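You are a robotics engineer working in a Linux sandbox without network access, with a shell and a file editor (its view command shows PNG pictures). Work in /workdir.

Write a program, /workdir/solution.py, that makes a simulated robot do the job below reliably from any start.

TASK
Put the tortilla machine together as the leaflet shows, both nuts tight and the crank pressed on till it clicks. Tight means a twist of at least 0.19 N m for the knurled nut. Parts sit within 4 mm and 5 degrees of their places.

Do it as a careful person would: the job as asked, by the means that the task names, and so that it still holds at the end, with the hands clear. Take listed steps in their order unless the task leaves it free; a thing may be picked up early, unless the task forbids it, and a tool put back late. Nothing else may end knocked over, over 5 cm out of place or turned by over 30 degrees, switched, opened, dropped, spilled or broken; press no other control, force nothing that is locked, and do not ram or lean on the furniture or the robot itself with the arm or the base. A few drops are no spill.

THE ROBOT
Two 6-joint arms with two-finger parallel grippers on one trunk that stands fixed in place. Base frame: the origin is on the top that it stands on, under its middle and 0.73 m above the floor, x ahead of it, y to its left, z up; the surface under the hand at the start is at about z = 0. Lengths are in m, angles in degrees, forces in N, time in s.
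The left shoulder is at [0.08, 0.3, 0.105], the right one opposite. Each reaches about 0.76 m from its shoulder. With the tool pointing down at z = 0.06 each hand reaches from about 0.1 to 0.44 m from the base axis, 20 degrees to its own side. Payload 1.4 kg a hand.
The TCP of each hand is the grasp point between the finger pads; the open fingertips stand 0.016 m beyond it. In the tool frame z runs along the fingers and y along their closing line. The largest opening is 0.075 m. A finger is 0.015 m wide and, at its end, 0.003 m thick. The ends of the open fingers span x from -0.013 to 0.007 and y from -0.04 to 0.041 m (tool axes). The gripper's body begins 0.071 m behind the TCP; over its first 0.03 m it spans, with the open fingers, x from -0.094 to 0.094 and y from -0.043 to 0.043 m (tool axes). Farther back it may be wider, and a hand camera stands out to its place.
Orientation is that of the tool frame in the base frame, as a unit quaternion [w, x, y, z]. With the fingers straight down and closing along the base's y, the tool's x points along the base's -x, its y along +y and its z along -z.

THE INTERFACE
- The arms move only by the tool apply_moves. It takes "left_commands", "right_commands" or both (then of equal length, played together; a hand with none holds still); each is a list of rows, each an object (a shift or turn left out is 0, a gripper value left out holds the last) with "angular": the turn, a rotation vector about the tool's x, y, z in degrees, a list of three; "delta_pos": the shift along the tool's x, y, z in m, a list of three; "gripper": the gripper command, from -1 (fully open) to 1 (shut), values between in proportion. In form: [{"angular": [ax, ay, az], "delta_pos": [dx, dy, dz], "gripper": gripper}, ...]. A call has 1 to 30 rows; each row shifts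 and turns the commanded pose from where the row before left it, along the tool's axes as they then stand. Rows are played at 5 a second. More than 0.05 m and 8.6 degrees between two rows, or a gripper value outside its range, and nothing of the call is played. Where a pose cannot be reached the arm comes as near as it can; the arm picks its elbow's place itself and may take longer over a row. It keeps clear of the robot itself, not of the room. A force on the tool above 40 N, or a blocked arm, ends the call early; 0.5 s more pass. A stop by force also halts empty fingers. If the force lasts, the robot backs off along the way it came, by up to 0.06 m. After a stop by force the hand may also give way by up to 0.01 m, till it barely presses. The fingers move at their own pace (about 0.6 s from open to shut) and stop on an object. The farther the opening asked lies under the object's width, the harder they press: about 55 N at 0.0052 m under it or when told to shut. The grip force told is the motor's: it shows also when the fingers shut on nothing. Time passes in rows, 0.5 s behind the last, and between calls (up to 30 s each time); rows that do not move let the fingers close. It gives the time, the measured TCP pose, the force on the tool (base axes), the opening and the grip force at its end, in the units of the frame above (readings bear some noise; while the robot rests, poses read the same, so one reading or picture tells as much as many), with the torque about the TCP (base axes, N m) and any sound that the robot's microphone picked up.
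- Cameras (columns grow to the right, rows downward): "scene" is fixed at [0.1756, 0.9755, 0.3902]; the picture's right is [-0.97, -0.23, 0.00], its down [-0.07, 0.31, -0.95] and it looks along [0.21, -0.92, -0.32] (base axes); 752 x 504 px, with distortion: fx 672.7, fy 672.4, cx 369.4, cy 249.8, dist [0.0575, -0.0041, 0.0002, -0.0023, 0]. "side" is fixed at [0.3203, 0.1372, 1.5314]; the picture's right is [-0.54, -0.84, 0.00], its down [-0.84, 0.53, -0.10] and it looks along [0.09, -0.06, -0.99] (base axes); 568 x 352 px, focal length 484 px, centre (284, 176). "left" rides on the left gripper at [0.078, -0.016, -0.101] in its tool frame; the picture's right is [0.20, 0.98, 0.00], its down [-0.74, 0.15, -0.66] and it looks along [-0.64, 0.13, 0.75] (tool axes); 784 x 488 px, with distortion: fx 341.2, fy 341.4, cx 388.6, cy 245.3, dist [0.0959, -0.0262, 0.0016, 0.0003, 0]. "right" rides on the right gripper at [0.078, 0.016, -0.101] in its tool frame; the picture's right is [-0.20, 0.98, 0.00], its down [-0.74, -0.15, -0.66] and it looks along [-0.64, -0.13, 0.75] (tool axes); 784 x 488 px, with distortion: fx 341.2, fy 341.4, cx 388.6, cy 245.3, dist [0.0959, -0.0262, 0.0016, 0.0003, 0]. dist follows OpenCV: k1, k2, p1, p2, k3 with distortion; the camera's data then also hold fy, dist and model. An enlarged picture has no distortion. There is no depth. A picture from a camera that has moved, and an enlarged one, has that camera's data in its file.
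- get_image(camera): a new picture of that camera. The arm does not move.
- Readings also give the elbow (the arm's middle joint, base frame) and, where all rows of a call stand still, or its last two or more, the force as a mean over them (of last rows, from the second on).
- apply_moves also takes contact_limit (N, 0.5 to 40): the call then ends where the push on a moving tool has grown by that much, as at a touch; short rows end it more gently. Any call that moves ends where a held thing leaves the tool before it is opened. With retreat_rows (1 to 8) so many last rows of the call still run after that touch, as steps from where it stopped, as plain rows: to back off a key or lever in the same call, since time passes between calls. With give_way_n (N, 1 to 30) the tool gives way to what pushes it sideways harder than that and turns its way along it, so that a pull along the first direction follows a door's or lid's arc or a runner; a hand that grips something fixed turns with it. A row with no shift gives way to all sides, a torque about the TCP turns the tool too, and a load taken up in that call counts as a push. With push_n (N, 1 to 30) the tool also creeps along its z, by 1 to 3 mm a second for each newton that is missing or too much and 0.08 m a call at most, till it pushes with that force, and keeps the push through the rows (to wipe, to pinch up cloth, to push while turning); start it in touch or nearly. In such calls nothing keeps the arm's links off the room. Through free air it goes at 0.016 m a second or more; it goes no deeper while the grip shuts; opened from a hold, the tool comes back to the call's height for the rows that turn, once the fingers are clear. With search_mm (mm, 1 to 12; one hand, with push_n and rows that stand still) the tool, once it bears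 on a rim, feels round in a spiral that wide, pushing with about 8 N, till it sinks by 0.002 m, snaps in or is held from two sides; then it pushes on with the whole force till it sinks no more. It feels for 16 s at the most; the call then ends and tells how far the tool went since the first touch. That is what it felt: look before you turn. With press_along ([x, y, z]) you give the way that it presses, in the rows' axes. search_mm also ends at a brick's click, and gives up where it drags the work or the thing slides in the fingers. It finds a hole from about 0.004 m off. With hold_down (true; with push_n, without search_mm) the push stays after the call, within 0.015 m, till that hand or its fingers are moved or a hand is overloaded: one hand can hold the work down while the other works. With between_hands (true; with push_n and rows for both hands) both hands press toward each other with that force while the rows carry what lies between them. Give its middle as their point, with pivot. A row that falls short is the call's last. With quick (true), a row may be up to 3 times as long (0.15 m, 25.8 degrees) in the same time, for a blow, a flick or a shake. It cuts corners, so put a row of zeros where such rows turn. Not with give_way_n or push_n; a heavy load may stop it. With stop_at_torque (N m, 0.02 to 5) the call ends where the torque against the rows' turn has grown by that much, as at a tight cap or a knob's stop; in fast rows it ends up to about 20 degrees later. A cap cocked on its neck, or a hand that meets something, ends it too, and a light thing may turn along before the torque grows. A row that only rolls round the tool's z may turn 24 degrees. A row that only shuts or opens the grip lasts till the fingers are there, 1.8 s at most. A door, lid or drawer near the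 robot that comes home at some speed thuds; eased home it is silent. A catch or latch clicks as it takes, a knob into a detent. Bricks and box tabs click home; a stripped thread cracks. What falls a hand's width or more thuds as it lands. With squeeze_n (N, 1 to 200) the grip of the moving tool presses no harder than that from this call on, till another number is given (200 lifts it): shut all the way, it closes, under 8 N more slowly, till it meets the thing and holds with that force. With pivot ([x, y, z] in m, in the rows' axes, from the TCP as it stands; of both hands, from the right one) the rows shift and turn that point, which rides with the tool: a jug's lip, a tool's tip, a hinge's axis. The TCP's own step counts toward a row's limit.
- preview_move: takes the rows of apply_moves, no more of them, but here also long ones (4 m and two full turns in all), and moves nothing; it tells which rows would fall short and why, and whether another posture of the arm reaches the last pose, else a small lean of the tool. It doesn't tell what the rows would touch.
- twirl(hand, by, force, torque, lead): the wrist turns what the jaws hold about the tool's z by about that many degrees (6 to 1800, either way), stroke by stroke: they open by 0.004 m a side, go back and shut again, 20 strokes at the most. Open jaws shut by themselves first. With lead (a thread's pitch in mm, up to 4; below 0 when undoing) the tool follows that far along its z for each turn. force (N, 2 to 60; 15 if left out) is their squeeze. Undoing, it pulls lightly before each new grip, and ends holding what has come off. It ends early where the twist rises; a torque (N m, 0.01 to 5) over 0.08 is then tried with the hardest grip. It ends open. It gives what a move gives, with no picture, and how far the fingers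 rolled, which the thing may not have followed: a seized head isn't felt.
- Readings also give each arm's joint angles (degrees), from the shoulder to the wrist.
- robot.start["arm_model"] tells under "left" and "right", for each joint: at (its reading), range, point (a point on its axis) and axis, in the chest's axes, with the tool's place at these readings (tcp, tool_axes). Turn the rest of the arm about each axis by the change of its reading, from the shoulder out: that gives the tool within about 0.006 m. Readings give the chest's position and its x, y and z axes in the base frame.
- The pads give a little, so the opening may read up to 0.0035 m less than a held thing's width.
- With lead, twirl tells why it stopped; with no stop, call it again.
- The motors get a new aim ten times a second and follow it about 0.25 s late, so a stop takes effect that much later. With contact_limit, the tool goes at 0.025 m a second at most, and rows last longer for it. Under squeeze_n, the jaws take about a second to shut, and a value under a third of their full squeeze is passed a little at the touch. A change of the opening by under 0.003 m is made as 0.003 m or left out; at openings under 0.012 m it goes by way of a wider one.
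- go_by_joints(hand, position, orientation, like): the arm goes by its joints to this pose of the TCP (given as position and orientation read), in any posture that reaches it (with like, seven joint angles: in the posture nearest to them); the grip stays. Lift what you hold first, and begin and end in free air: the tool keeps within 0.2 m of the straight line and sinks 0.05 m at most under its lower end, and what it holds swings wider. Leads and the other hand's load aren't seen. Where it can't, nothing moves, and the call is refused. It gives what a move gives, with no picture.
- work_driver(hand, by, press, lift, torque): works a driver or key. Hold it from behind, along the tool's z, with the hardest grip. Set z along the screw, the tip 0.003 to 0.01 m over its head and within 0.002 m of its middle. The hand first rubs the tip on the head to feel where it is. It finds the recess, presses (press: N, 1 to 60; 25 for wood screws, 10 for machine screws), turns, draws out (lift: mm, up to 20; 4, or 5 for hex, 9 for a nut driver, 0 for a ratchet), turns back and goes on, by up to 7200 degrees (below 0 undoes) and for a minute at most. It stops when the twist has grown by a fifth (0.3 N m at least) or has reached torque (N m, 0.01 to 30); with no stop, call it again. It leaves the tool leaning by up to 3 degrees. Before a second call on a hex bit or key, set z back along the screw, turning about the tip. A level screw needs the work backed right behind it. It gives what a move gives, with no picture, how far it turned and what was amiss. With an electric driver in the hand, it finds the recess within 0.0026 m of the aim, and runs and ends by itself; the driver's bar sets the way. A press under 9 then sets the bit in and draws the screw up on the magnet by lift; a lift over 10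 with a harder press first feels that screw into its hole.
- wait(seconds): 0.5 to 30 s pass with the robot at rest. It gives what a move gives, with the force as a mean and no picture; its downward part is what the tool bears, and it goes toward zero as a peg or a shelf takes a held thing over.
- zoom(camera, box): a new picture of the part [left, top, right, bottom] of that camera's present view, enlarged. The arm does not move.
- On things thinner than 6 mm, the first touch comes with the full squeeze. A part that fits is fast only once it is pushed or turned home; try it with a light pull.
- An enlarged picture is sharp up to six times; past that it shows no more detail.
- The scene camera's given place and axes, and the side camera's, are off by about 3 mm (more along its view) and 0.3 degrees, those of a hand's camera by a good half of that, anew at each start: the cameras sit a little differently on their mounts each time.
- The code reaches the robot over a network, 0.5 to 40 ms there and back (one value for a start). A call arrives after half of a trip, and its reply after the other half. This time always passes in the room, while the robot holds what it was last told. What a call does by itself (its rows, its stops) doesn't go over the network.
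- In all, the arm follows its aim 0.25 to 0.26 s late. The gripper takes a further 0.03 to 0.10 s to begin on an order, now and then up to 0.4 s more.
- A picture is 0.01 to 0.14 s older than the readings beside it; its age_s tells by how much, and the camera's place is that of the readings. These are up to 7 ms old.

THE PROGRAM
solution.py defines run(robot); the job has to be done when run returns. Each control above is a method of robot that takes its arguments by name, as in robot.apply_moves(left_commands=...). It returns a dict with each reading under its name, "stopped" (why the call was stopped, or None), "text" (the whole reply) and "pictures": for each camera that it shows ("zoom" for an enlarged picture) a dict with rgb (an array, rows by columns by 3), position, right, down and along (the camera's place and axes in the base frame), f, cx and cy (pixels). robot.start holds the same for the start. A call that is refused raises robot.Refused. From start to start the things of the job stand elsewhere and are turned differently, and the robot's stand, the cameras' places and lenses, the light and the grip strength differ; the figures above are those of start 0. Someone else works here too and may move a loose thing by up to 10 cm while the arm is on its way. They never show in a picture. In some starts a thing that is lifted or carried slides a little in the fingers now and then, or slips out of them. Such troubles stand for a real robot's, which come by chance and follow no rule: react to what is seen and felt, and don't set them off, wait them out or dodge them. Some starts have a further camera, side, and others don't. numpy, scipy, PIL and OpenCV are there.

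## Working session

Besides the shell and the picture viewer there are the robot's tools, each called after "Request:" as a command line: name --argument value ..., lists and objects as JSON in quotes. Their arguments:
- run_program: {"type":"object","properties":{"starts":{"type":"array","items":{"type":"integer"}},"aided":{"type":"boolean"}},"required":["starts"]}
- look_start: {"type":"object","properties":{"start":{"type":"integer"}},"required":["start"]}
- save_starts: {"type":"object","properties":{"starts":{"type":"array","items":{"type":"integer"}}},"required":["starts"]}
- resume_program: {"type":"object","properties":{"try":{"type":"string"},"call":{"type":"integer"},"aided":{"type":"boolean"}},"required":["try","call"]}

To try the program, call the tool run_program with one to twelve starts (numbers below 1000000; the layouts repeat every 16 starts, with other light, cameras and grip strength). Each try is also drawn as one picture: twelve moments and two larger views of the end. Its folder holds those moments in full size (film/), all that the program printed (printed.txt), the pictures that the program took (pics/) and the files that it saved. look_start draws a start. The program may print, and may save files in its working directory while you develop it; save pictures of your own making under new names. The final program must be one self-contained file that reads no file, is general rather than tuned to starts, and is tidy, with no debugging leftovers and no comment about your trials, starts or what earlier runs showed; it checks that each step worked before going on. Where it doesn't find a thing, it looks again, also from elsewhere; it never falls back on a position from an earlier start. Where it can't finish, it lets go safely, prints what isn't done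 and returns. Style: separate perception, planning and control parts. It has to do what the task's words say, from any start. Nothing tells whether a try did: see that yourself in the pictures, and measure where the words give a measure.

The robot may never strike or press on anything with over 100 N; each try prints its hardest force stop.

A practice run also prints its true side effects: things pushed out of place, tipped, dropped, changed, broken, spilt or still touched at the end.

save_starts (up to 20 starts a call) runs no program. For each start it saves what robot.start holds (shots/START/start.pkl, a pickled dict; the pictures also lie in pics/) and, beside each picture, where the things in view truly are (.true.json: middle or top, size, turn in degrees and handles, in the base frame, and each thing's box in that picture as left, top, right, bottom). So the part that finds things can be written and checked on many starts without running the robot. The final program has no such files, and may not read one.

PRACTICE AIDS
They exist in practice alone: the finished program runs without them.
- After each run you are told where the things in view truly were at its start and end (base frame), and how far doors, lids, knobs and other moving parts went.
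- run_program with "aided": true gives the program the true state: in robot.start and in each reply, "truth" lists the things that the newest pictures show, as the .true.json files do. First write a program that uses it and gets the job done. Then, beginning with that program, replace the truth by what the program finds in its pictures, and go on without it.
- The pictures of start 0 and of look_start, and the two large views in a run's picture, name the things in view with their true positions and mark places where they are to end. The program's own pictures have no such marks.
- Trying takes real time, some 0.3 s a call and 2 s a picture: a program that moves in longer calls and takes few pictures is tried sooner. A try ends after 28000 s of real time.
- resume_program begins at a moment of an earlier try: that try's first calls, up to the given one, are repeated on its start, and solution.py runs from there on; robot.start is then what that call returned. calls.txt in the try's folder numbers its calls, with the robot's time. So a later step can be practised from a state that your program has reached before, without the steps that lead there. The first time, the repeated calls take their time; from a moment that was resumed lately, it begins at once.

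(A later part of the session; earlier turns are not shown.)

```bash
cd /workdir && cat src/i_job.py
```

```text
# =============================================================================
# Control: handling single parts
# =============================================================================

class Lost(Trouble):
    """A part is not where it was believed to be."""

    def __init__(self, thing):
        super().__init__(f"the {thing.kind.name} is not where it was")
        self.thing = thing


class Worker:
    """Looks for parts, takes them and sets them into seats."""

    PARK = np.array([-30, -8, 92, 83, 90, 0.0])
    OUTLOOKS = np.array([[50, -19, 110, 85, 90, 0], [60, -8, 92, 83, 90, 0], [38, 6, 83, 84, 90, 0],
                         [20, -8, 92, 83, 90, 0], [5, 5, 84, 84, 90, 0], [-28, 6, 83, 84, 90, 0],
                         [-25, -19, 110, 85, 90, 0], [-25, -8, 92, 83, 90, 0]], float)
    ASIDE = np.array([9, 0, 0, 0, 8, 25.0])
    LEVEL = {"left": np.array([50, -30, 85, 68, 90, 0.0]), "right": np.array([12, -30, 85, 68, 90, 0.0])}
    MOVED, NUDGED, SLID = spread(7, 7, 2, 1, 1, 7), spread(2.5, 2.5, 0.1, 0.05, 0.05, 1), spread(5, 0.5, 5, 2, 8, 2)

    def __init__(self, robot):
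        self.world = World(robot.start)
        self.sight = Sight(self.world, robot.start)
        self.hands = Hands(robot, self.world)
        self.shunned, self.grasp, self.last_seen = set(), None, np.array([0.3, 0.0, 0.0])

    @property
    def frame(self):
        return self.world.all(FRAME)[0]

    # --- moving and looking ---

    def move(self, hand, q, opening=None):
        """Brings a hand to joint angles by a free way."""
        space, widest = Space(self.world, hand, self.world.load(hand)), max(opening or 0, self.world.tools[hand].opening)
        self.hands.travel(hand, space.path(self.hands.wish[hand], q, widest), opening)

    def go(self, hand, q, opening=None):
        """Parks the other hand, and moves this one."""
        if stride(self.hands.wish[other_hand(hand)], self.PARK) > 40 * MM:
            self.move(other_hand(hand), self.PARK)
        self.move(hand, q, opening)

    def look(self, hand, thing=None, slack=None):
        """Takes a picture; tells whether it shows the thing where it is believed to be, or within the slack."""
        view = self.sight.view(hand, self.hands.picture(hand))
        found = self.sight.track_all(hand, view, thing, slack)
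        return found is not None and found.taken

    def spot(self, hand, thing, slack):
        """Makes sure where a thing near a hand is, if need be from the other side."""
        other = other_hand(hand)
        if not self.look(hand, thing, slack):
            before = self.hands.wish[other]
            seen = self.post_lookout(other, thing) and self.look(other, thing, slack)
            self.move(other, before)
            if not seen:
                raise Lost(thing)

    def shot(self, hand, q):
        self.go(hand, q, 0.0)
        picture = self.hands.picture(hand)
        self.sight.calibrate(hand, picture)
        view = self.sight.view(hand, picture)
        self.sight.track_all(hand, view)
        return Shot(self.sight, hand, view)

    def survey(self):
        """Looks over the whole table and finds the frame and the parts."""
        for hand, tool in self.world.tools.items():
            self.hands.travel(hand, [np.r_[tool.q[0], -2, 88, 82, 90, 0], self.PARK], 0.0)
        shots = [[self.shot(hand, q) for q in (self.LEVEL[hand], *self.OUTLOOKS)] for hand in HANDS]
        self.sight.discover_missing([shot for series in shots for shot in series[1:]])
        if not self.world.all(FRAME):
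            self.sight.discover_missing([self.shot(hand, q + self.ASIDE) for hand in HANDS for q in self.OUTLOOKS])
        if not self.world.all(FRAME):
            raise Trouble("the frame is not to be seen")
        self.sight.discover_rack([series[0] for series in shots])
        if self.world.rack is None:
            self.sight.discover_rack([self.shot(hand, self.LEVEL[hand] - [18, 4, 0, 0, 0, 0]) for hand in HANDS])
        if self.sight.missing():
            self.search(self.frame.pose[:3, 3], [(16, 1.0)])

    def search(self, near, rounds=((3, 0.16), (4, 0.3), (9, 1.0))):
        """Looks for what is missing from new places; each round has so many pictures and reaches that far about a point."""
        views = [(hand, q + DICE.uniform(-1, 1, 6) * self.ASIDE) for hand in HANDS for q in self.OUTLOOKS]
        views, shots = iter(sorted(views, key=lambda view: blindness(self.world, *view, near * [1, 1, 0]))), []
        for count, reach in rounds:
            for hand, q in sorted(itertools.islice(views, count), key=lambda view: (view[0], view[1][0])):
                if Space(self.world, hand, alone=True).room(q, 0.0) > 10 * MM:
                    shots.append(self.shot(hand, q))
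            self.sight.discover_missing(shots, [np.clip([c - reach, c + reach], *ends) for c, ends in zip(near, TABLE)])
            if not self.sight.missing():
                return

    # --- taking ---

    def approach(self, thing, seat, grips=None):
        """Brings a hand near a thing and makes sure where it lies; returns the grasp."""
        for _ in range(4):
            grasp = choose_grasp(self.world, thing, seat, grips, self.shunned)
            if grasp is None:
                return None
            tool, planned = self.world.tools[grasp.hand], self.world.between(self.frame, thing)[0]
            self.go(grasp.hand, tool.joints_at(grasp.poses(tool, thing)[2]), grasp.opening)
            if not self.look(grasp.hand, thing, self.MOVED):
                raise Lost(thing)
            length, angle = gap(planned, self.world.between(self.frame, thing)[0])
            if length < 4 * MM and angle < 6:
                break
        self.hands.glide(grasp.hand, grasp.poses(tool, thing)[1])
        if not self.look(grasp.hand, thing, self.MOVED):
            raise Lost(thing)
        return grasp

    def take(self, thing, grasp):
        """Grips a thing from near by and lifts it."""
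        world, hands, hand = self.world, self.hands, grasp.hand
        tool = world.tools[hand]
        hands.settle(hand, grasp.poses(tool, thing)[1], MM, 1)
        hands.glide(hand, grasp.poses(tool, thing)[0], 4 * MM)
        hands.settle(hand, grasp.poses(tool, thing)[0], MM, 1)
        if self.sight.stand(thing.kind) is not None:
            world.attach(self.sight.stand(thing.kind), None)
        lifted = grasp.poses(tool, thing)[3]
        opening = hands.set_fingers(hand, 0.0)
        if not grasp.held_at(opening) or opening > grasp.grip.width + 2 * MM:
            self.let_go(hand, thing, grasp.grip)
            raise Lost(thing)
        off = to_twist(inverse(tool.pose) @ thing.pose @ grasp.grip.place) * [1, 0, 1, 0, 1, 0]
        world.reset(thing, from_twist(off) @ inverse(grasp.grip.place),
                    grasp.in_part_axes(spread(0.8, 0.3, 0.8, 1.2, 1.2, 1.2)), tool)
        world.loosen(tool, Tool.REST)
        hands.bear(hand, carry(thing.place, thing.kind.shape.centre), -thing.kind.weight * EZ)
        for other in world.things:
            if other.parent is None and other is not self.frame and gap(other.pose, tool.pose)[0] < 0.3:
                world.loosen(other, in_level_axes(other.pose, self.NUDGED))
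        hands.glide(hand, lifted, 5 * MM)
        self.check_hold(thing, grasp)

    def check_hold(self, thing, grasp):
        """Looks how the thing now sits in the fingers."""
        self.world.loosen(thing, grasp.in_part_axes(spread(0.3, 0.05, 0.3, 0.2, 0.4, 0.2)))
        if not grasp.held_at(self.world.tools[grasp.hand].opening):
            raise Lost(thing)
        self.spot(grasp.hand, thing, grasp.in_part_axes(self.SLID))

    # --- setting down ---

    def goal(self, thing, seat, grasp, height):
        """The tool's pose at which the thing held is that far from its seat."""
        return seat.pose(self.frame, grasp.variant, height) @ inverse(thing.place)

    def post_lookout(self, hand, thing):
        """Brings the idle hand to where its camera sees a thing from the other side; tells whether it could."""
        q = choose_lookout(self.world, hand, thing)
        if q is not None:
            self.move(hand, q, 0.0)
        return q is not None

    def line_up(self, thing, seat, grasp, watched):
        """Brings the thing held before its seat, looking and correcting until it is in line."""
        for _ in range(3):
            self.hands.settle(grasp.hand, self.goal(thing, seat, grasp, seat.stops[-1]), 0.8 * MM, 2)
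            self.check_hold(thing, grasp)
            if watched:
                self.world.loosen(self.world.tools[grasp.hand], Tool.REST / 2)
                self.look(other_hand(grasp.hand), thing)
            wanted = seat.pose(self.frame, grasp.variant, seat.stops[-1])
            aside = np.linalg.norm(np.cross((thing.pose - wanted)[:3, 3], self.frame.pose[:3, :3] @ seat.way_out))
            if mismatch(thing.kind, thing.pose, wanted) < seat.play and aside < seat.aim:
                break

    def lower(self, thing, seat, grasp, start, end):
        """Moves the thing held toward its seat; returns the height at which it came to rest."""
        tool, way = self.world.tools[grasp.hand], self.frame.pose[:3, :3] @ seat.way_out
        count = int(np.ceil((start - end) / (5 * MM)))
        for height in np.linspace(start, end, count + 1)[1:]:
            goal = self.goal(thing, seat, grasp, height)
            self.hands.glide(grasp.hand, goal, 2.5 * MM, pressing=True)
            lag = (tool.pose[:3, 3] - goal[:3, 3]) @ way
            if lag > 2.8 * MM:
                break
        return height + lag

    def wiggle(self, thing, seat, grasp, height):
        """Presses lightly and circles until the thing sinks; tells whether it did."""
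        tool, way = self.world.tools[grasp.hand], self.frame.pose[:3, :3] @ unit(seat.way_out)
        first_axis = unit(np.cross(way, [1, 0.3, 0.2]))
        pressed = self.goal(thing, seat, grasp, height - 4 * MM)
        for radius in np.array([1.5, 2.7, 4, 5.5]) * MM:
            turns = [turn(*angle * way)[:3, :3] for angle in range(0, 361, 36)]
            ring = [pose(radius * axes @ first_axis) @ pressed for axes in turns]
            self.hands.play(grasp.hand, tool.joints_at(np.array(ring + [pressed])), pressing=True)
            if (tool.pose[:3, 3] - pressed[:3, 3]) @ way < 2 * MM:
                return True
        return False

    def insert(self, thing, seat, grasp):
        """Brings the thing held into its seat."""
        tool = self.world.tools[grasp.hand]
        self.go(grasp.hand, tool.joints_at(self.goal(thing, seat, grasp, seat.stops[0])))
        self.check_hold(thing, grasp)
        watched = not self.sight.saw_machine and self.post_lookout(other_hand(grasp.hand), thing)
        for _ in range(4):
            self.line_up(thing, seat, grasp, watched)
            height = self.lower(thing, seat, grasp, seat.stops[-1], grasp.release - MM)
            for _ in range(3):
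                if height < grasp.release + seat.play or not self.wiggle(thing, seat, grasp, height):
                    break
                height = self.lower(thing, seat, grasp, height - 2 * MM, grasp.release - MM)
            self.hands.relax(grasp.hand)
            self.check_hold(thing, grasp)
            if mismatch(thing.kind, thing.pose, seat.pose(self.frame, grasp.variant, grasp.release)) < seat.play + 1.5 * MM:
                return
            self.hands.glide(grasp.hand, self.goal(thing, seat, grasp, seat.stops[-1]), 4 * MM)
            watched = watched or self.post_lookout(other_hand(grasp.hand), thing)
        raise Trouble(f"the {seat.name} does not go in")

    def press(self, thing, seat, grasp):
        """Presses the thing held into its seat, ever harder, until it clicks."""
        hands, hand, clicks = self.hands, grasp.hand, self.hands.clicks
        way = self.frame.pose[:3, :3] @ seat.way_out
        q = self.world.tools[hand].joints_at(self.goal(thing, seat, grasp, -2 * MM))

        def press_with(force):
            hands.bear(hand, thing.place[:3, 3], force * way - thing.kind.weight * EZ)
            hands.play(hand, [q] * 2, pressing=True, lead=False)

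        try:
            for hardest in range(2, 30, 2):
                press_with(hardest)
                if hands.clicks > clicks:
                    break
            for force in range(hardest - 6, 0, -6):
                press_with(force)
        finally:
            hands.bear(hand, carry(thing.place, thing.kind.shape.centre), -thing.kind.weight * EZ)
            hands.relax(hand)
            if hands.clicks == clicks:
                hands.glide(hand, self.goal(thing, seat, grasp, seat.stops[-1]), 4 * MM)
        if hands.clicks == clicks:
            raise Trouble(f"the {seat.name} does not click")

    def let_go(self, hand, thing, grip):
        """Opens the fingers as far as there is room, and draws the hand back."""
        tool, space = self.world.tools[hand], Space(self.world, hand, without=[thing])
        openings = [grip.width + spare * MM for spare in (11, 8, 6)]
        opening = next((wide for wide in openings if space.room(tool.q, wide) > 1.5 * MM), grip.width + 4 * MM)
        self.hands.bear(hand)
        self.hands.play(hand, [self.hands.wish[hand]] * 4, opening, pressing=True)
        self.world.loosen(tool, Tool.REST)
        self.withdraw(hand)

    def withdraw(self, hand):
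        tool = self.world.tools[hand]
        back = np.array([tool.pose @ shift(z=-step * MM) for step in (6, 12, 18, 25, 32)])
        self.hands.play(hand, tool.joints_at(leaned(tool, back, tool.pose[:3, 3], 12)))

    def bring(self, thing, seat):
        """Takes a thing and leaves it in a seat; tells whether there was a way to do so."""
        grasp = self.approach(thing, seat)
        if grasp is not None:
            self.grasp = grasp
            self.take(thing, grasp)
            self.leave(thing, seat, grasp)
        return grasp is not None

    def leave(self, thing, seat, grasp):
        """Leaves the thing held in a seat, where it drops the last bit or, on a shaft, swings down."""
        self.insert(thing, seat, grasp)
        if seat.snaps:
            self.press(thing, seat, grasp)
        self.world.attach(thing, self.frame)
        self.world.loosen(thing, spread(1, 1, 1 + grasp.release / MM, 1.5, 1.5, 1.5))
        self.let_go(grasp.hand, thing, grasp.grip)
        if seat.snaps:
            thing.place = pose(thing.place[:3, 3]) @ turn(y=90)
            self.look(grasp.hand, thing, spread(1, 2, 1, 1, 15, 1))
        else:
            thing.place = shift(z=-grasp.release * seat.way_out[2]) @ thing.place
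            self.spot(grasp.hand, thing, spread(2, 2, 3, 3, 3, 3))


class Strokes:
    """Turns a nut on its stud, down (sense 1) or up (-1), along the widest arc that a hand has room for."""

    PITCH, TIGHT = 1.0 * MM, 0.27

    def __init__(self, hands, nut, sense):
        self.hand, self.grip, arc = choose_stroke(hands.world, nut)
        if len(arc) < 6:
            raise Trouble("there is no room to turn the nut")
        self.hands, self.nut, self.sense, self.arc = hands, nut, sense, arc[::2 * sense]
        self.tool, self.opening = hands.world.tools[self.hand], self.grip.width + 7 * MM

    def poses(self, angles, rise=0.0):
        middle = upright(self.nut.pose, self.nut.pose[2, 3] + rise)
        return np.array([middle @ turn(z=angle) @ self.grip.place for angle in angles])

    def above(self):
        """Joint angles from which the hand goes down onto the nut."""
        start = self.poses(self.arc[:1])
        return self.tool.joints_at(leaned(self.tool, start @ shift(z=-22 * MM), start[0, :3, 3], 12)[0])

    def play(self, opening, poses, **options):
        rows = self.hands.rows(self.hand, self.tool.joints_at(poses), quick=True)
        return self.hands.send(self.hand, [self.hands.finger_row(opening), *rows, {}], quick=True, **options)

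    def turn(self):
        """Grips the nut and turns it; tells whether it held out against the twist for tight."""
        return self.play(0.0, self.poses(self.arc[1:]), **({"stop_at_torque": self.TIGHT} if self.sense > 0 else {}))

    def swing_back(self, lowest):
        """Lets go of the nut and goes back over it to the start of the arc."""
        reached = np.argmin([gap(self.tool.pose, there)[1] for there in self.poses(self.arc)])
        done = self.arc[reached::-1]
        self.nut.place[2, 3] = max(self.nut.place[2, 3] - self.sense * self.PITCH * np.ptp(done) / 360, lowest)
        self.play(self.opening, np.vstack([self.poses(done[:1], 4 * MM), self.poses(done[::2], 7 * MM),
                                           *(self.poses(done[-1:], rise * MM) for rise in (7, 3.5, 1))]))
        self.hands.resume_from_reading(self.hand, 0.4)


def askew(seat):
    """How far the holes for the hopper's pins in a bar lie to the side of where they belong."""
    holes = np.array([[-40, 0, 26.7], [40, 0, 26.7]]) * MM
    return np.abs(carry(seat.lie(), holes) - carry(seat.home, holes))[:, 1].max()


def mismatch(kind, place, wanted):
    """How far the farthest corner of a part is from where it is wanted."""
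    corners = kind.shape.corners
    return np.linalg.norm(carry(nearest_twin(kind, place, wanted), corners) - carry(wanted, corners), axis=1).max()


# =============================================================================
# Control: the leaflet's steps
# =============================================================================

class Job(Worker):
    """Puts the machine together step by step, and tries a step again when it goes wrong."""

    ASKEW, STRAIGHT = spread(0.5, 1, 0.1, 0.2, 0.05, 2), 1.4 * MM

    def __init__(self, robot):
        super().__init__(robot)
        self.seats = leaflet()

    def spare_part(self, seat):
        """The part, not yet built in, that is easiest to bring to a seat."""
        used = [other.part for other in self.seats]
        if all(thing in used for thing in self.world.all(seat.kind)):
            self.search(self.last_seen)
        things = [thing for thing in self.world.all(seat.kind) if thing not in used]
        if not things:
            raise Trouble(f"no {seat.name} is to be seen")
        things = [thing for thing in things if gap(self.frame.pose @ seat.place, thing.pose)[0] < 30 * MM] or things
        grasps = [choose_grasp(self.world, thing, seat) for thing in things]
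        return min(((np.inf if grasp is None else grasp.cost, thing) for grasp, thing in zip(grasps, things)), key=first)

    def sits(self, thing, seat):
        """Whether a part has got into its seat, or on from there toward its home."""
        place = inverse(seat.offset()) @ self.world.between(self.frame, thing)[0]
        if thing.kind is CRANK:
            place = nearest_twin(WHITE, place, seat.place)
        start = pose(seat.way_out * seat.early[1] * (seat.way_out[2] < 1)) @ seat.place
        return min(mismatch(thing.kind, place, blend(start, seat.home, share)) for share in np.linspace(0, 1, 30)) < 4.5 * MM

    def fit(self, seat):
        cost, thing = self.spare_part(seat)
        if not self.sits(thing, seat):
            if cost > 9 and seat.kind is not GUARD:
                self.bring(thing, lay_by(self.world, thing))
            if not self.bring(thing, seat):
                raise Trouble(f"the {seat.name} cannot be gripped where it lies")
        if not self.sits(thing, seat):
            raise Trouble(f"the {seat.name} does not sit right")
        seat.part = thing

    def straighten(self, seat):
        """Sets a bar straight on its wall by gripping it where it should lie."""
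        bar, hands = seat.part, self.hands
        level = seat.lie() @ inverse(seat.home)
        there = seat.only(seat.home, shift(level[0, 3]) @ seat.home @ inverse(seat.lie()) @ bar.place, EZ)
        grasp = self.approach(bar, there)
        if grasp is None:
            return
        goal = there.pose(self.frame, grasp.variant) @ grasp.grip.place
        hands.glide(grasp.hand, goal, 4 * MM)
        hands.settle(grasp.hand, goal)
        self.look(grasp.hand, bar)
        hands.settle(grasp.hand, there.pose(self.frame, grasp.variant) @ grasp.grip.place)
        hands.set_fingers(grasp.hand, 0.0)
        self.let_go(grasp.hand, bar, grasp.grip)
        bar.place = there.place @ grasp.variant
        self.world.loosen(bar, self.ASKEW)
        self.look(grasp.hand, bar, 4 * self.ASKEW)

    def screw_down(self, seat, bar_seat, picky):
        """Runs a nut down its stud until it is tight; if picky, it gives up just before when the bar lies askew."""
        nut, strokes, resisted = seat.part, Strokes(self.hands, seat.part, 1), 0
        self.go(strokes.hand, strokes.above(), strokes.opening)
        for count in range(30):
            low = (nut.place - seat.home)[2, 3] < 2.2 * MM
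            if count % 3 == 0 or low:
                self.world.loosen(bar_seat.part, self.ASKEW / 4)
                self.spot(strokes.hand, nut, spread(1, 1, 2, 2, 2, 0.1))
                self.world.loosen(nut, spread(0.05, 0.05, 0.6, 0.1, 0.1, 0.01))
            if picky and low and not resisted and askew(bar_seat) > self.STRAIGHT:
                self.withdraw(strokes.hand)
                return False
            if count == 0:
                self.hands.glide(strokes.hand, strokes.poses(strokes.arc[:1], MM)[0], 5 * MM)
            resisted = resisted + 1 if strokes.turn() and low else 0
            if resisted == 2:
                self.let_go(strokes.hand, nut, strokes.grip)
                self.world.loosen(bar_seat.part, self.ASKEW / 4)
                self.look(strokes.hand, bar_seat.part, 6 * self.ASKEW)
                return True
            strokes.swing_back(seat.home[2, 3])
        raise Trouble("the nut does not get tight")

    def slacken(self, seat):
        """Undoes a nut by about a turn."""
        strokes = Strokes(self.hands, seat.part, -1)
        self.go(strokes.hand, strokes.above(), strokes.opening)
        self.spot(strokes.hand, seat.part, spread(1, 1, 2, 2, 2, 0.1))
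        self.hands.glide(strokes.hand, strokes.poses(strokes.arc[:1], MM)[0], 5 * MM)
        for _ in range(2):
            strokes.turn()
            strokes.swing_back(seat.home[2, 3])
        self.withdraw(strokes.hand)

    def tighten(self, seat):
        """Tightens a nut on a bar that lies straight."""
        bar_seat = min((other for other in self.seats if other.kind is BAR), key=lambda other: gap(other.home, seat.home)[0])
        for corrections_left in (3, 2, 1, 0):
            if self.screw_down(seat, bar_seat, picky=corrections_left > 1):
                if askew(bar_seat) < 1.4 * self.STRAIGHT or not corrections_left:
                    return
                self.slacken(seat)
            self.straighten(bar_seat)

    def push(self, seat, point, direction):
        """Pushes a part against the stop at its home, with the shut fingers on a point (mm) of it."""
        thing, hands = seat.part, self.hands
        home = seat.only(seat.home, pose(seat.home[:3, 3], thing.place[:3, :3]), -direction)
        grasp = self.approach(thing, home, pokes(thing.kind, point, direction))
        if grasp is None:
            raise Trouble(f"there is no room to push the {seat.name}")
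        hand, tool, way = grasp.hand, self.world.tools[grasp.hand], self.frame.pose[:3, :3] @ direction
        start = thing.pose @ grasp.grip.place
        length = (home.pose(self.frame, grasp.variant) - thing.pose)[:3, 3] @ way
        hands.settle(hand, pose(-4 * MM * way) @ start, MM, 1)
        for depth in np.linspace(0, length + 3 * MM, 2 + int(abs(length) / (5 * MM))):
            hands.glide(hand, pose(depth * way) @ start, 2.5 * MM, pressing=True)
            if depth - (tool.pose - start)[:3, 3] @ way > 4 * MM:
                break
        hands.relax(hand)
        thing.place = pose(direction * ((tool.pose - start)[:3, 3] @ way)) @ thing.place
        self.world.loosen(thing, spread(2, 2, 1, 1, 1, 1))
        hands.glide(hand, pose(-5 * MM * way) @ tool.pose, 4 * MM)
        self.withdraw(hand)
        self.spot(hand, thing, spread(5, 5, 2, 3, 3, 3))
        if (seat.home - thing.place)[:3, 3] @ direction > 2 * MM:
            raise Trouble(f"the {seat.name} is not yet at its stop")

    def step(self, seat):
        if seat.part is None:
            self.fit(seat)
        if seat.kind is NUT:
            self.tighten(seat)
        elif seat.kind is SLIDE:
            self.push(seat, (-61.8, 0, 17), EX)

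    def lose(self, thing):
        self.last_seen = thing.pose[:3, 3]
        self.world.forget(thing)
        for seat in self.seats:
            if seat.part is thing:
                seat.part, seat.done = None, False

    def free_hand(self, seat=None):
        """Gets rid of the part in the hand: at its seat once more, the next time at a lay-by, at last by feel alone."""
        grasp = self.grasp
        thing = grasp and self.world.load(grasp.hand)
        if thing is None:
            return
        if grasp.held_at(self.hands.set_fingers(grasp.hand, 0.0)):
            grasp.failures += 1
            place, put = self.way_to_leave(thing, seat if grasp.failures == 1 else None)
            if grasp.failures <= 2:
                self.leave(thing, place, put)
                return
            self.go(grasp.hand, self.world.tools[grasp.hand].joints_at(self.goal(thing, place, put, place.stops[0])))
            self.lower(thing, place, put, place.stops[0], 0.0)
            self.let_go(grasp.hand, thing, grasp.grip)
        self.hands.bear(grasp.hand)
        self.lose(thing)

    def way_to_leave(self, thing, seat):
        """The seat, or else a lay-by, that the part held can be brought to, and how."""
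        put = seat and choose_put(self.world, thing, seat, self.grasp)
        if put is not None:
            return seat, put
        self.shunned.add((self.grasp.hand, self.grasp.grip))
        for stand in (self.sight.stand(thing.kind) if self.grasp.failures <= 2 else None, None):
            place = lay_by(self.world, thing, stand)
            put = choose_put(self.world, thing, place, self.grasp)
            if put is not None:
                return place, put
        raise Trouble(f"there is no place to set the {thing.kind.name} down")

    def complete(self, seat):
        """Carries out one step; tells whether it got done."""
        for _ in range(6):
            try:
                self.free_hand(seat)
                self.step(seat)
                seat.done = True
                break
            except (Trouble, np.linalg.LinAlgError) as trouble:
                print(f"{seat.name}: {trouble}")
                if isinstance(trouble, Lost) and not isinstance(trouble.thing.parent, Tool):
                    self.lose(trouble.thing)
        return seat.done

    def inspect(self):
        """Looks at the machine from both sides and notes the parts that have left their seats."""
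        middle = carry(self.frame.pose, 0.1 * EZ)
        for hand in HANDS:
            for seat in self.seats:
                self.world.loosen(seat.part, spread(1, 1, 1, 0.5, 0.5, 0.5))
            self.shot(hand, min(self.OUTLOOKS, key=lambda q: blindness(self.world, hand, q, middle)))
        for seat in self.seats:
            seat.done = self.sits(seat.part, seat)

    def finish(self):
        """Sets down what a hand still holds and takes both hands clear."""
        for action in [self.free_hand] * 3 + [functools.partial(self.move, hand, self.PARK) for hand in HANDS]:
            try:
                action()
            except Trouble as trouble:
                print(trouble)

    def carry_out(self):
        """Does the whole job; returns the names of the parts that are not in place."""
        try:
            self.survey()
            if all(self.complete(seat) for seat in self.seats):
                self.inspect()
        except Trouble as trouble:
            print(trouble)
        self.finish()
        return [seat.name for seat in self.seats if not seat.done]


def run(robot):
    undone = Job(robot).carry_out()
    print("Not done: " + ", ".join(undone) if undone else "The tortilla machine is put together.")
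```

```bash
cd /workdir && cat src/g_plan.py
```

```text
# =============================================================================
# Planning: clearance and paths
# =============================================================================

JOINT_LEVERS = np.array([5.5, 5.5, 5.5, 4.5, 4.0, 4.0]) * MM
AMPLE = 12 * MM
CAMERA = np.array([78, 0, -101]) * MM


def stride(a, b):
    """About how far the hand travels between two sets of joint angles."""
    return np.linalg.norm((a - b) * JOINT_LEVERS, axis=-1)


def skin(shape, edge_count, spot_count):
    return np.vstack([points[::max(1, len(points) // count)]
                      for points, count in ((shape.points, edge_count), (shape.spots, spot_count))])


FINGERS = skin(Shape(gripper_shape(0.02).solids[1:4]), 130, 50) + [0, 0.01, 0]
CARRIAGE = skin(Shape([box((-94, 10), (-23, 0), (-71, -49))]), 36, 1)
PALM = skin(Shape([box((-94, 10), (-43, 43), (-78, -49)), box((-95, -15), (-29, 29), (-166, -78)),
                   box((72, 98), (-31, 31), (-124, -95)), box((-15, 72), (-14, 14), (-135, -108))]), 260, 160)
WRIST_PARTS = skin(Shape([box((-30, 74), (-35, 35), (-35, 38)), turned(2, [(-30, 30), (96, 30)], centre=(74, 0))]), 70, 110)
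FOREARM_END = skin(Shape([box((150, 245), (-32, 32), (28, 92))]), 30, 20)

TRUNK = Shape([turned(2, [(0, 60), (50, 60), (108, 44)], sides=12),
               tapered([((-22, 22), (-22, 22), 108), ((-190, -146), (-22, 22), 450)])], spacing=0.1)
ARM_FOOT = Shape([turned(2, [(0, 62), (160, 62)], sides=12)], spacing=0.1)
RACK_ROOM = [Shape([Solid((solid.corners[:, None] / MM + 10 * np.vstack([np.eye(3), -np.eye(3)])).reshape(-1, 3))], spacing=0.1)
             for solid in RACK.shape.solids if solid.corners[:, 0].min() < -0.25]


def hand_points(opening):
    """Points on the gripper in the tool's axes, and the extra room that each is given."""
    jaw = np.vstack([FINGERS, CARRIAGE]) - [0, opening / 2, 0]
    margins = np.r_[np.zeros(len(FINGERS)), np.full(len(CARRIAGE), 3 * MM)]
    return np.vstack([jaw, jaw * [1, -1, 1], PALM]), np.r_[margins, margins, np.full(len(PALM), 3 * MM)]


def overreach(points):
    """How far points stand out toward the back of the table, where the leaflet leans."""
    return np.max(points[:, 0] - 0.51 - 0.3 * points[:, 2])


class Space:
    """Tells how much room a hand, and what it holds, has among the known things."""

    def __init__(self, world, hand, load=None, without=(), alone=False):
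        self.tool = world.tools[hand]
        self.load = np.zeros((0, 3)) if load is None else carry(load.place, skin(load.kind.shape, 300, 100))
        things = [(thing.kind.shape, thing.pose) for thing in world.things if thing is not load and thing not in without]
        things += [(gripper_at(75), tool.pose) for tool in world.tools.values() if tool is not self.tool and not alone]
        things += [(TRUNK, np.eye(4))] + [(ARM_FOOT, shift(*arm_base(name)[:2])) for name in HANDS]
        things += [(shape, world.rack) for shape in RACK_ROOM if world.rack is not None]
        self.things = [(shape, inverse(place), carry(place, shape.centre)) for shape, place in things]

    def points(self, q, opening):
        frames = arm_frames(self.tool.hand, self.tool.true_joints(q))
        points, margins = hand_points(opening)
        points = np.vstack([carry(frames[-1] @ self.tool.place, np.vstack([points, self.load])),
                            carry(frames[2], WRIST_PARTS), carry(frames[1], FOREARM_END)]) + self.tool.offset
        return points, np.r_[margins, np.zeros(len(self.load)), np.full(len(WRIST_PARTS) + len(FOREARM_END), 3 * MM)]

    def room(self, q, opening, enough=-1.0):
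        """The least clearance, up to AMPLE; the search ends once it is under enough."""
        points, margins = self.points(q, opening)
        least = min(AMPLE, np.min(points[:, 2] - margins))
        low, high = points.min(axis=0), points.max(axis=0)
        for shape, back, middle in self.things:
            if least < enough:
                break
            if np.linalg.norm(middle - np.clip(middle, low, high)) < shape.radius + AMPLE:
                local = carry(back, points)
                near = np.all(np.abs(local - shape.centre) < shape.half_size + least + 5 * MM, axis=1)
                if near.any():
                    least = min(least, np.min(-shape.depth(local[near]) - margins[near]))
        return least

    def overreach(self, q):
        return overreach(self.points(q, 0.04)[0])

    def waypoints(self, start, goal):
        """Postures above the ends, and then at random ever wider about the way."""
        ends = self.tool.pose_at(start), self.tool.pose_at(goal)
        yield from self.tool.joints_at(np.array([shift(z=rise) @ end for rise in (0.04, 0.09) for end in ends]))
        for size in np.linspace(0.4, 2.5, 500):
            share = np.clip(DICE.uniform(-0.3, 1.3), 0, 1)
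            yield start + share * (goal - start) + size * DICE.normal((0, -9, -3, -3, 0, 0), (9, 10, 12, 12, 7, 14))

    def path(self, start, goal, opening):
        """Joint angles to pass through from start to goal: two trees grow from the ends until they meet."""
        ends = [(q, self.room(q, opening) - MM) for q in (start, goal)]
        farthest = max(self.overreach(start), self.overreach(goal), 0) + 12 * MM

        def free(q):
            need = min(AMPLE - MM, *(room + 0.2 * stride(q, end) for end, room in ends))
            return self.room(q, opening, need) >= need and self.overreach(q) < farthest

        def steps(a, b):
            return np.linspace(a, b, 2 + int(stride(a, b) / (7 * MM)))[1:]

        def grow(tree, target):
            route = min(tree, key=lambda route: stride(route[-1], target))
            way = steps(route[-1], target)
            reached = len(list(itertools.takewhile(free, way)))
            if reached == len(way) or reached > 2:
                tree.append(route + [target if reached == len(way) else way[reached * 3 // 4]])
            return reached == len(way)

        def shortened(route):
            points = [q for a, b in zip(route, route[1:]) for q in np.linspace(a, b, 3, False)] + route[-1:]
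            kept = [0]
            while kept[-1] < len(points) - 1:
                kept.append(next((k for k in range(len(points) - 1, kept[-1] + 1, -1)
                                  if all(map(free, DICE.permutation(steps(points[kept[-1]], points[k]))))), kept[-1] + 1))
            return [points[k] for k in kept]

        trees = [[start]], [[goal]]
        if all(map(free, DICE.permutation(steps(start, goal)))):
            return [goal]
        for count, target in enumerate(self.waypoints(start, goal)):
            near, far = trees[count % 2], trees[1 - count % 2]
            size = len(near)
            if slack(target) > 3:
                grow(near, target)
            if len(near) > size and grow(far, near[-1][-1]):
                return shortened(shortened(trees[1][-1] + trees[0][-1][-2::-1])[::-1])[1:]
        raise Trouble(f"no free way for the {self.tool.hand} hand")


def blindness(world, hand, q, point):
    """How poorly a point is seen from those joint angles."""
    ray = carry(inverse(world.tools[hand].pose_at(q) @ world.cameras[hand].place), point)
    return np.linalg.norm(ray) + 0.4 * np.linalg.norm(unit(ray) - unit([0, -0.3, 1]))


def visibility(world, hand, q, thing):
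    """How much of a thing's edges a hand's camera would see from those joint angles, and how large."""
    tools = {name: tool.pose_at(q if name == hand else tool.q) for name, tool in world.tools.items()}
    camera = tools[hand] @ world.cameras[hand].place
    points = carry(thing.pose, skin(thing.kind.shape, 80, 1))
    rays = carry(inverse(camera), points)
    shown = np.all(np.abs(rays[:, :2]) < rays[:, 2:] * [0.95, 0.6], axis=1)
    covers = [(gripper_at(0 if name == hand else 30), place) for name, place in tools.items()]
    for shape, place in covers + [(other.kind.shape, other.pose) for other in world.things if other is not thing]:
        back = inverse(place)
        shown[shown] = ~shape.hides(carry(back, camera[:3, 3]), carry(back, points[shown]))
    return np.sum(1 / np.linalg.norm(rays[shown], axis=1))


def choose_lookout(world, hand, thing):
    """Joint angles from which an idle hand sees a thing well and keeps to its side of the other arm, or None."""
    side, busy, space = side_of(hand), world.tools[other_hand(hand)], Space(world, hand)
    border = np.max(side * Space(world, busy.hand, world.load(busy.hand)).points(busy.q, busy.opening)[0][:, 1])
    postures = [np.r_[yaw, reach, swing, roll] for yaw, reach, swing, roll in itertools.product(
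        range(-20, 61, 10), ((-19, 110, 85), (-8, 92, 83), (8, 81, 84), (-2, 95, 68)), (75, 90, 105), range(-60, 61, 30))]
    scores = [visibility(world, hand, q, thing) for q in postures]
    for score, q in sorted(zip(scores, postures), key=first, reverse=True):
        if (score > 0 and np.min(side * space.points(q, 0.0)[0][:, 1]) > border + 25 * MM
                and space.overreach(q) < 0 and space.room(q, 0.0, AMPLE) >= AMPLE):
            return q
    return None


# =============================================================================
# Planning: grips
# =============================================================================

class Grip:
    """The tool's pose in a part's axes, and the part's width there."""

    def __init__(self, place, width, cost):
        self.place, self.width, self.cost = place, width, cost


def pinches(point, across, width, depth, cost=0.0):
    """Grips from all sides on a point (mm), closing along a direction, the tips that far past the point."""
    across = unit(across)
    aside = unit(np.cross(across, EY if abs(across[1]) < 0.9 else EX))
    for sign, angle in itertools.product(SIDES, range(0, 360, 10)):
        axes = np.c_[aside, sign * across, np.cross(aside, sign * across)]
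        yield Grip(pose(np.array(point) * MM, axes) @ turn(y=angle) @ at(2, 0, depth - 15.5), width * MM, cost)


def round_pinches(point, axis, width, depth, cost=0.0):
    for angle in range(0, 180, 12):
        yield from pinches(point, turn(*angle * np.eye(3)[axis])[:3, 0], width, depth, cost)


def past_the_end(grips, x):
    """Of the grips near one end of a plate, those whose camera looks past that end and down along it."""
    for grip in grips:
        camera = carry(grip.place, CAMERA) / MM
        if camera[0] * np.sign(x) > 95 and camera[2] > 150:
            yield grip


def clear_of_part(kind, grip, opening, room):
    points, margins = hand_points(opening)
    points = carry(grip.place, points)
    near = np.all(np.abs(points - kind.shape.centre) < kind.shape.half_size + 4 * MM, axis=1)
    return np.min(-kind.shape.depth(points[near]) - margins[near], initial=1) > room


@functools.lru_cache(maxsize=None)
def grips_of(kind):
    sets = {
        "roller": lambda: [round_pinches((0, 5, 0), 1, 46, 11), round_pinches((0, 5, 0), 1, 46, 6, 0.6)],
        "bearing bar": lambda: [pinches((x, 0, 22.8), EY, 18, depth, abs(x) / 20 + (8 - depth) / 5)
                                for x in (0, -14, 14, -36, 36) for depth in (8, 5)],
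        "nut": lambda: [round_pinches((0, 0, 10), 2, 24.8, 5)],
        "gear guard": lambda: [past_the_end(pinches((x, -4, 96.8), EY, 12, depth, (11 - depth) / 8), x)
                               for x in (-36, 36) for depth in (11, 7)],
        "hopper": lambda: [pinches((0, side * 49.55, 44), EY, 3, 9, 0.3) for side in SIDES]
        + [pinches((side * 35.4, y, 44), EX, 3, 9, abs(y) / 30) for side in SIDES for y in (0, -18, 18)],
        "lid": lambda: [round_pinches((0, 0, 29.5), 2, 25.4, 8)],
        "slide": lambda: [pinches((-59, 0, 21), EY, 38.4, 7), pinches((-59, 0, 22), EX, 5.8, 9)],
        "crank": lambda: [pinches((x, -22.8, 0), EY, 4.8, 5.5, (x - 21.5) / 5) for x in (21.5, 24)],
    }
    return [grip for grip in itertools.chain(*sets["roller" if kind in (WHITE, BLUE) else kind.name]())
            if clear_of_part(kind, grip, grip.width + 4 * MM, 0.8 * MM)]


def pokes(kind, point, direction):
    """Poses of the shut fingers, in a part's axes, whose tips push on a point (mm)."""
    aside = unit(np.cross(direction, EZ if abs(direction[2]) < 0.9 else EX))
    straight = pose(rotation=np.c_[aside, np.cross(direction, aside), direction])
    tips, grips = hand_points(0.0)[0], []
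    for slant, bearing, roll in itertools.product((20, 35, 47, 58, 68), range(0, 360, 20), range(0, 360, 30)):
        place = straight @ turn(z=bearing) @ turn(y=slant) @ turn(z=roll - bearing)
        points = carry(place, tips)
        foremost = points[(points @ direction > np.max(points[tips[:, 2] > 0] @ direction) - MM) & (tips[:, 2] > 0)]
        grip = Grip(pose(np.array(point) * MM - foremost.mean(axis=0)) @ place, 0.0, (slant / 45) ** 2)
        if clear_of_part(kind, grip, 0.0, -1.2 * MM):
            grips.append(grip)
    return grips


class Seat:
    """Where a part goes in the machine's axes, and how it gets there.

    It comes in against way_out, halts for a look at each of the stops, and is let go within the early range.
    The variants are the poses that count as the same, each with its cost. The seat lies where
    the parts in the bearing seats have come to lie; a part is driven on from it to its home.
    """

    def __init__(self, name, kind, place, stops, way_out=EZ, early=(0, 0), variants=None, home=(0, 0, 0), bearers=(),
                 play=2.0, aim=1.0, snaps=False):
        self.name, self.kind, self.place, self.bearers, self.snaps = name, kind, place, bearers, snaps
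        self.play, self.aim = play * MM, aim * MM
        self.stops, self.way_out, self.early = np.array(stops) * MM, np.array(way_out, float), np.array(early) * MM
        self.variants = variants or [(same, 0.0) for same in kind.same]
        self.home, self.part, self.done = at(*home) @ place, None, False

    def lie(self):
        """The pose of the part that is in this seat; of those that look the same, the one most like its home."""
        return nearest_twin(self.kind, self.part.place, self.home)

    def offset(self):
        """The level shift and turn by which the bearing parts together lie off their homes."""
        if not self.bearers or not all(seat.part for seat in self.bearers):
            return np.eye(4)
        homes = np.vstack([carry(seat.home, seat.kind.shape.corners) for seat in self.bearers])[:, :2]
        lies = np.vstack([carry(seat.lie(), seat.kind.shape.corners) for seat in self.bearers])[:, :2]
        moments = (homes - homes.mean(axis=0)).T @ lies
        angle = np.degrees(np.arctan2(moments[0, 1] - moments[1, 0], np.trace(moments)))
        return shift(*lies.mean(axis=0)) @ turn(z=angle) @ shift(*-homes.mean(axis=0))

    def pose(self, frame, variant, height=0.0):
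        return frame.pose @ self.offset() @ pose(self.way_out * height) @ self.place @ variant

    def only(self, place, like, way_out):
        """A seat at that place, for the part that is already here, turned the way it is."""
        return Seat(self.name, self.kind, place, (10,), way_out, variants=[(inverse(place) @ like, 0.0)], bearers=self.bearers)


def leaned(tool, poses, pivot, most):
    """The poses, tipped outward about a point by as little as brings them into reach."""
    axis, out = unit(np.cross(pivot - arm_base(tool.hand), EZ)), poses.copy()
    for angle in np.linspace(most, 0, 5):
        tipped = pose(pivot) @ turn(*angle * axis) @ pose(-pivot) @ poses
        good = slack(tool.joints_at(tipped)) > 3
        out[good] = tipped[good]
    return out


def posture_costs(tool, poses):
    """Joint angles for tool poses, and a cost for nearness to the joints' limits and for leaning."""
    q = tool.joints_at(poses)
    margin = slack(q)
    lean = np.degrees(np.arccos(np.clip(-poses[..., 2, 2], -1, 1)))
    camera_height = (poses @ [0.097, 0, -0.095, 1])[..., 2]
    cost = (lean / 45) ** 2 + 2 * ramp(margin, 14, 2) ** 2 + 2 * ramp(q[..., 2], 45, 15) ** 2
    return q, np.where((margin > 2) & (camera_height > 12 * MM) & (lean < 85), cost, np.inf)


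def flatness(poses):
    """A cost for tool poses from which the camera looks straight down, and so shows heights and tilts poorly."""
    return 1.5 * ramp(np.degrees(np.arccos(np.clip(poses[..., 2, :3] @ unit(CAMERA), -1, 1))), 28, 10)


def crowding(room, least=0.7 * MM):
    return np.inf if room < least else 3 * ramp(room, 7 * MM, 0) ** 2 + 3 * ramp(room, 2.5 * MM, 0)


class Grasp:
    """A hand and a grip with which a part can be taken and brought to a seat."""

    NEAR, BACK, LIFT, SPARE = 16 * MM, 45 * MM, 28 * MM, 14 * MM

    def __init__(self, hand, grip, variant, release, cost):
        self.hand, self.grip, self.variant, self.release, self.cost = hand, grip, variant, release, cost
        self.failures = 0

    @property
    def opening(self):
        return self.grip.width and self.grip.width + self.SPARE

    def held_at(self, opening):
        """Whether fingers that are told to shut, and stand that far apart, still hold the part."""
        return opening > max(self.grip.width - 5 * MM, 0.3 * self.grip.width)

    def poses(self, tool, thing):
        return taking_poses(tool, thing.pose, self.grip.place[None])[0]

    def in_part_axes(self, cov):
        """A covariance given about the tool's axes, in those of the part held."""
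        return adjoint(self.grip.place) @ cov @ adjoint(self.grip.place).T


def taking_poses(tool, part, places):
    """For each grip, the tool's poses on the part, near it, back from it for a look, and with the part lifted."""
    tools, origin = part @ places, part[:3, 3]
    return np.stack([tools, leaned(tool, tools @ shift(z=-Grasp.NEAR), origin, 4),
                     leaned(tool, tools @ shift(z=-Grasp.BACK), tools[0, :3, 3], 16),
                     leaned(tool, shift(z=Grasp.LIFT) @ tools, origin + Grasp.LIFT * EZ, 8)], axis=1)


def taking_cost(space, grip, joints):
    cost = 0.0
    for q in joints:
        cost = max(cost, crowding(space.room(q, grip.width and grip.width + Grasp.SPARE, 0)))
        if cost == np.inf:
            return cost
    return cost + ramp(max(space.overreach(q) for q in joints[[0, 3]]), 0, 0.1) * 6


def leaving_cost(space, seat, grip, tool):
    """The cost of letting go at the seat, and how far short of it that has to be."""
    best, hover = (np.inf, 0.0), space.tool.joints_at(pose(seat.way_out * seat.stops[0]) @ tool)
    if space.room(hover, grip.width, 3 * MM) < 3 * MM:
        return best
    for release in np.arange(seat.early[0], seat.early[1] + 0.1 * MM, 1.5 * MM):
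        there = pose(seat.way_out * release) @ tool
        poses = np.array([there, pose(seat.way_out * 8 * MM) @ there, there @ shift(z=-10 * MM), there @ shift(z=-25 * MM)])
        cost = 0.0
        for q in space.tool.joints_at(poses):
            cost = max(cost, crowding(space.room(q, grip.width + 4 * MM, 0)) if slack(q) > 0 else np.inf)
            if cost == np.inf:
                break
        best = min(best, (cost + (release - seat.early[0]) / (4 * MM), release))
        if cost < 0.4:
            break
    return best


def choose_grasp(world, thing, seat, grips=None, shunned=()):
    """The cheapest way to take a thing where it lies and bring it to a seat, or None."""
    grips, frame = grips or grips_of(thing.kind), world.all(FRAME)[0]
    places, own = np.array([grip.place for grip in grips]), np.array([grip.cost for grip in grips])
    options, spaces, taking = [], {}, {}
    for hand, tool in world.tools.items():
        spaces[hand] = Space(world, hand, without=[thing], alone=True)
        taking[hand], costs = posture_costs(tool, taking_poses(tool, thing.pose, places))
        costs = own + np.maximum(costs[:, 0], 0.5 * costs.max(axis=1)) + [3 * ((hand, grip) in shunned) for grip in grips]
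        usable = np.flatnonzero(np.isfinite(costs))
        for variant, extra in seat.variants:
            goals = np.array([seat.pose(frame, variant, height) for height in (0, seat.stops[0])])
            goals = goals @ places[usable, None]
            totals = costs[usable] + extra + posture_costs(tool, goals)[1].max(axis=1) + flatness(goals[:, 0])
            options += [(total, hand, k, variant) for total, k in zip(totals, usable) if np.isfinite(total)]
    best, taken, tests = Grasp(None, None, None, 0.0, np.inf), {}, 0
    for total, hand, k, variant in sorted(options, key=first):
        if total > best.cost or tests > (500 if best.hand else 2500):
            break
        if (hand, k) not in taken:
            taken[hand, k] = taking_cost(spaces[hand], grips[k], taking[hand][k])
            tests += 1
        total += taken[hand, k]
        if total < best.cost:
            extra, release = leaving_cost(spaces[hand], seat, grips[k], seat.pose(frame, variant) @ grips[k].place)
            tests += 1
            if total + extra < best.cost:
                best = Grasp(hand, grips[k], variant, release, total + extra)
    return best if best.hand else None


def choose_put(world, thing, seat, grasp):
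    """The cheapest way to leave a thing that is already held at a seat, or None."""
    frame, tool, hold = world.all(FRAME)[0], world.tools[grasp.hand], inverse(thing.place)
    space, options = Space(world, grasp.hand, without=[thing], alone=True), []
    for variant, extra in seat.variants:
        goals = np.array([seat.pose(frame, variant, height) for height in (0, seat.stops[0])]) @ hold
        cost = extra + posture_costs(tool, goals)[1].max()
        if np.isfinite(cost):
            extra, release = leaving_cost(space, seat, grasp.grip, goals[0])
            options.append(Grasp(grasp.hand, grasp.grip, variant, release, cost + extra))
    return min((option for option in options if np.isfinite(option.cost)), key=lambda option: option.cost, default=None)


def widest_arc(space, nut, grip):
    """The turns of a nut's pose (degrees, clockwise) over the widest arc that a hand can follow in that grip."""
    angles = np.arange(180, -180, -6)
    joints = space.tool.joints_at(np.array([nut @ turn(z=angle) @ grip.place for angle in angles]))
    good = np.array([slack(q) > 5 and space.room(q, grip.width + 6 * MM, 0) > 0.5 * MM for q in joints])
    runs = [list(run) for fine, run in itertools.groupby(range(2 * len(angles)), lambda k: good[k % len(angles)]) if fine]
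    return 180 - 6 * np.array(max(runs, key=len, default=[])[:29])


def choose_stroke(world, nut):
    """The hand, the grip and the arc for turning a nut that stands on its stud."""
    options = []
    for hand, lean in itertools.product(HANDS, (14, 22, 30)):
        grip = Grip(at(z=12.3) @ turn(y=180 - lean) @ at(2.8, 0, -10.5), 24.8 * MM, lean / 3)
        arc = widest_arc(Space(world, hand, without=[nut], alone=True), upright(nut.pose, nut.pose[2, 3]), grip)
        options.append((grip.cost - 6 * len(arc), hand, grip, arc))
    return min(options, key=first)[1:]


def lay_by(world, thing, stand=None):
    """A seat where a part can be set down: its empty stand, or the bare table, best as it will lie in the machine."""
    frame, kind, spots = world.all(FRAME)[0], thing.kind, []
    if stand is not None and stand.parent is None:
        return Seat(stand.kind.name, kind, inverse(frame.pose) @ stand.pose, (42, 29), early=(4.5, 6), play=4)
    others = [(other.kind.shape, inverse(other.pose)) for other in world.things if other is not thing]
    for x, y in itertools.product(np.arange(0.15, 0.47, 0.03), np.arange(-0.2, 0.21, 0.05)):
        for yaw in range(-180, 180, 30):
            place = shift(x, y) @ turn(z=yaw) @ kind.rests[0]
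            points = carry(place, skin(kind.shape, 40, 20)) * [1, 1, 0] + [0, 0, 4 * MM]
            if all(shape.depth(carry(back, points)).max() < -18 * MM for shape, back in others):
                askew = min(gap(turn(z=yaw), same)[1] for same in kind.same) if kind is not NUT else 0
                spots.append((inverse(frame.pose) @ place, askew / 20 + 8 * abs(x - 0.18)))
    return Seat("free spot", kind, np.eye(4), (24, 12), variants=sorted(spots, key=lambda spot: spot[1])[:90], play=10, aim=10)


def spins(axis, angles, cost):
    return [(turn(*angle * np.eye(3)[axis]), cost(angle)) for angle in angles]


def leaflet():
    """The seats in the leaflet's order; nuts, slide and crank are first set down short of their homes."""
    rolled = spins(1, range(-180, 180, 15), lambda angle: min(abs(angle) / 6, 5))
    turned_nut = spins(2, range(0, 360, 15), lambda angle: 0.0)
    swung = spins(1, range(-30, 211, 15), lambda angle: abs(angle - 90) / 90)
    white = Seat("white roller", WHITE, at(SLOT_X, 0, AXLE_Z), (58, 31), variants=rolled)
    blue = Seat("blue roller", BLUE, at(-SLOT_X, 0, AXLE_Z), (58, 31), early=(0, 7.5), variants=rolled)
    bars = [Seat("bearing bar", BAR, at(0, side * WALL_Y, WALL_TOP - 18.9), (34, 22.5), early=(0, 4.5))
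            for side in SIDES]
    nuts = [Seat("nut", NUT, at(0, side * WALL_Y, BAR_TOP + 6.4), (17, 7), variants=turned_nut, home=-6.4 * EZ)
            for side in SIDES]
    guard = Seat("gear guard", GUARD, at(0, 95.1, 11.8), (52, 41.5), early=(12, 18), play=3)
    hopper = Seat("hopper", HOPPER, at(0, 0, BAR_TOP - 8), (26, 11.5), bearers=bars)
    lid = Seat("lid", LID, at(0, 0, BAR_TOP + 36.2), (22, 11), bearers=[hopper])
    slide = Seat("slide", SLIDE, at(-50, 0, 11.8), (80, 68), way_out=(-1, 0, 0.12), early=(0, 12),
                 home=46.7 * EX, play=3.5)
    crank = Seat("crank", CRANK, at(SLOT_X, -88, AXLE_Z), (30, 17), way_out=-EY, variants=swung, home=2 * EY,
                 bearers=[white], play=3.5, aim=0.6, snaps=True)
    return [white, blue, *bars, *nuts, guard, hopper, lid, slide, crank]
```

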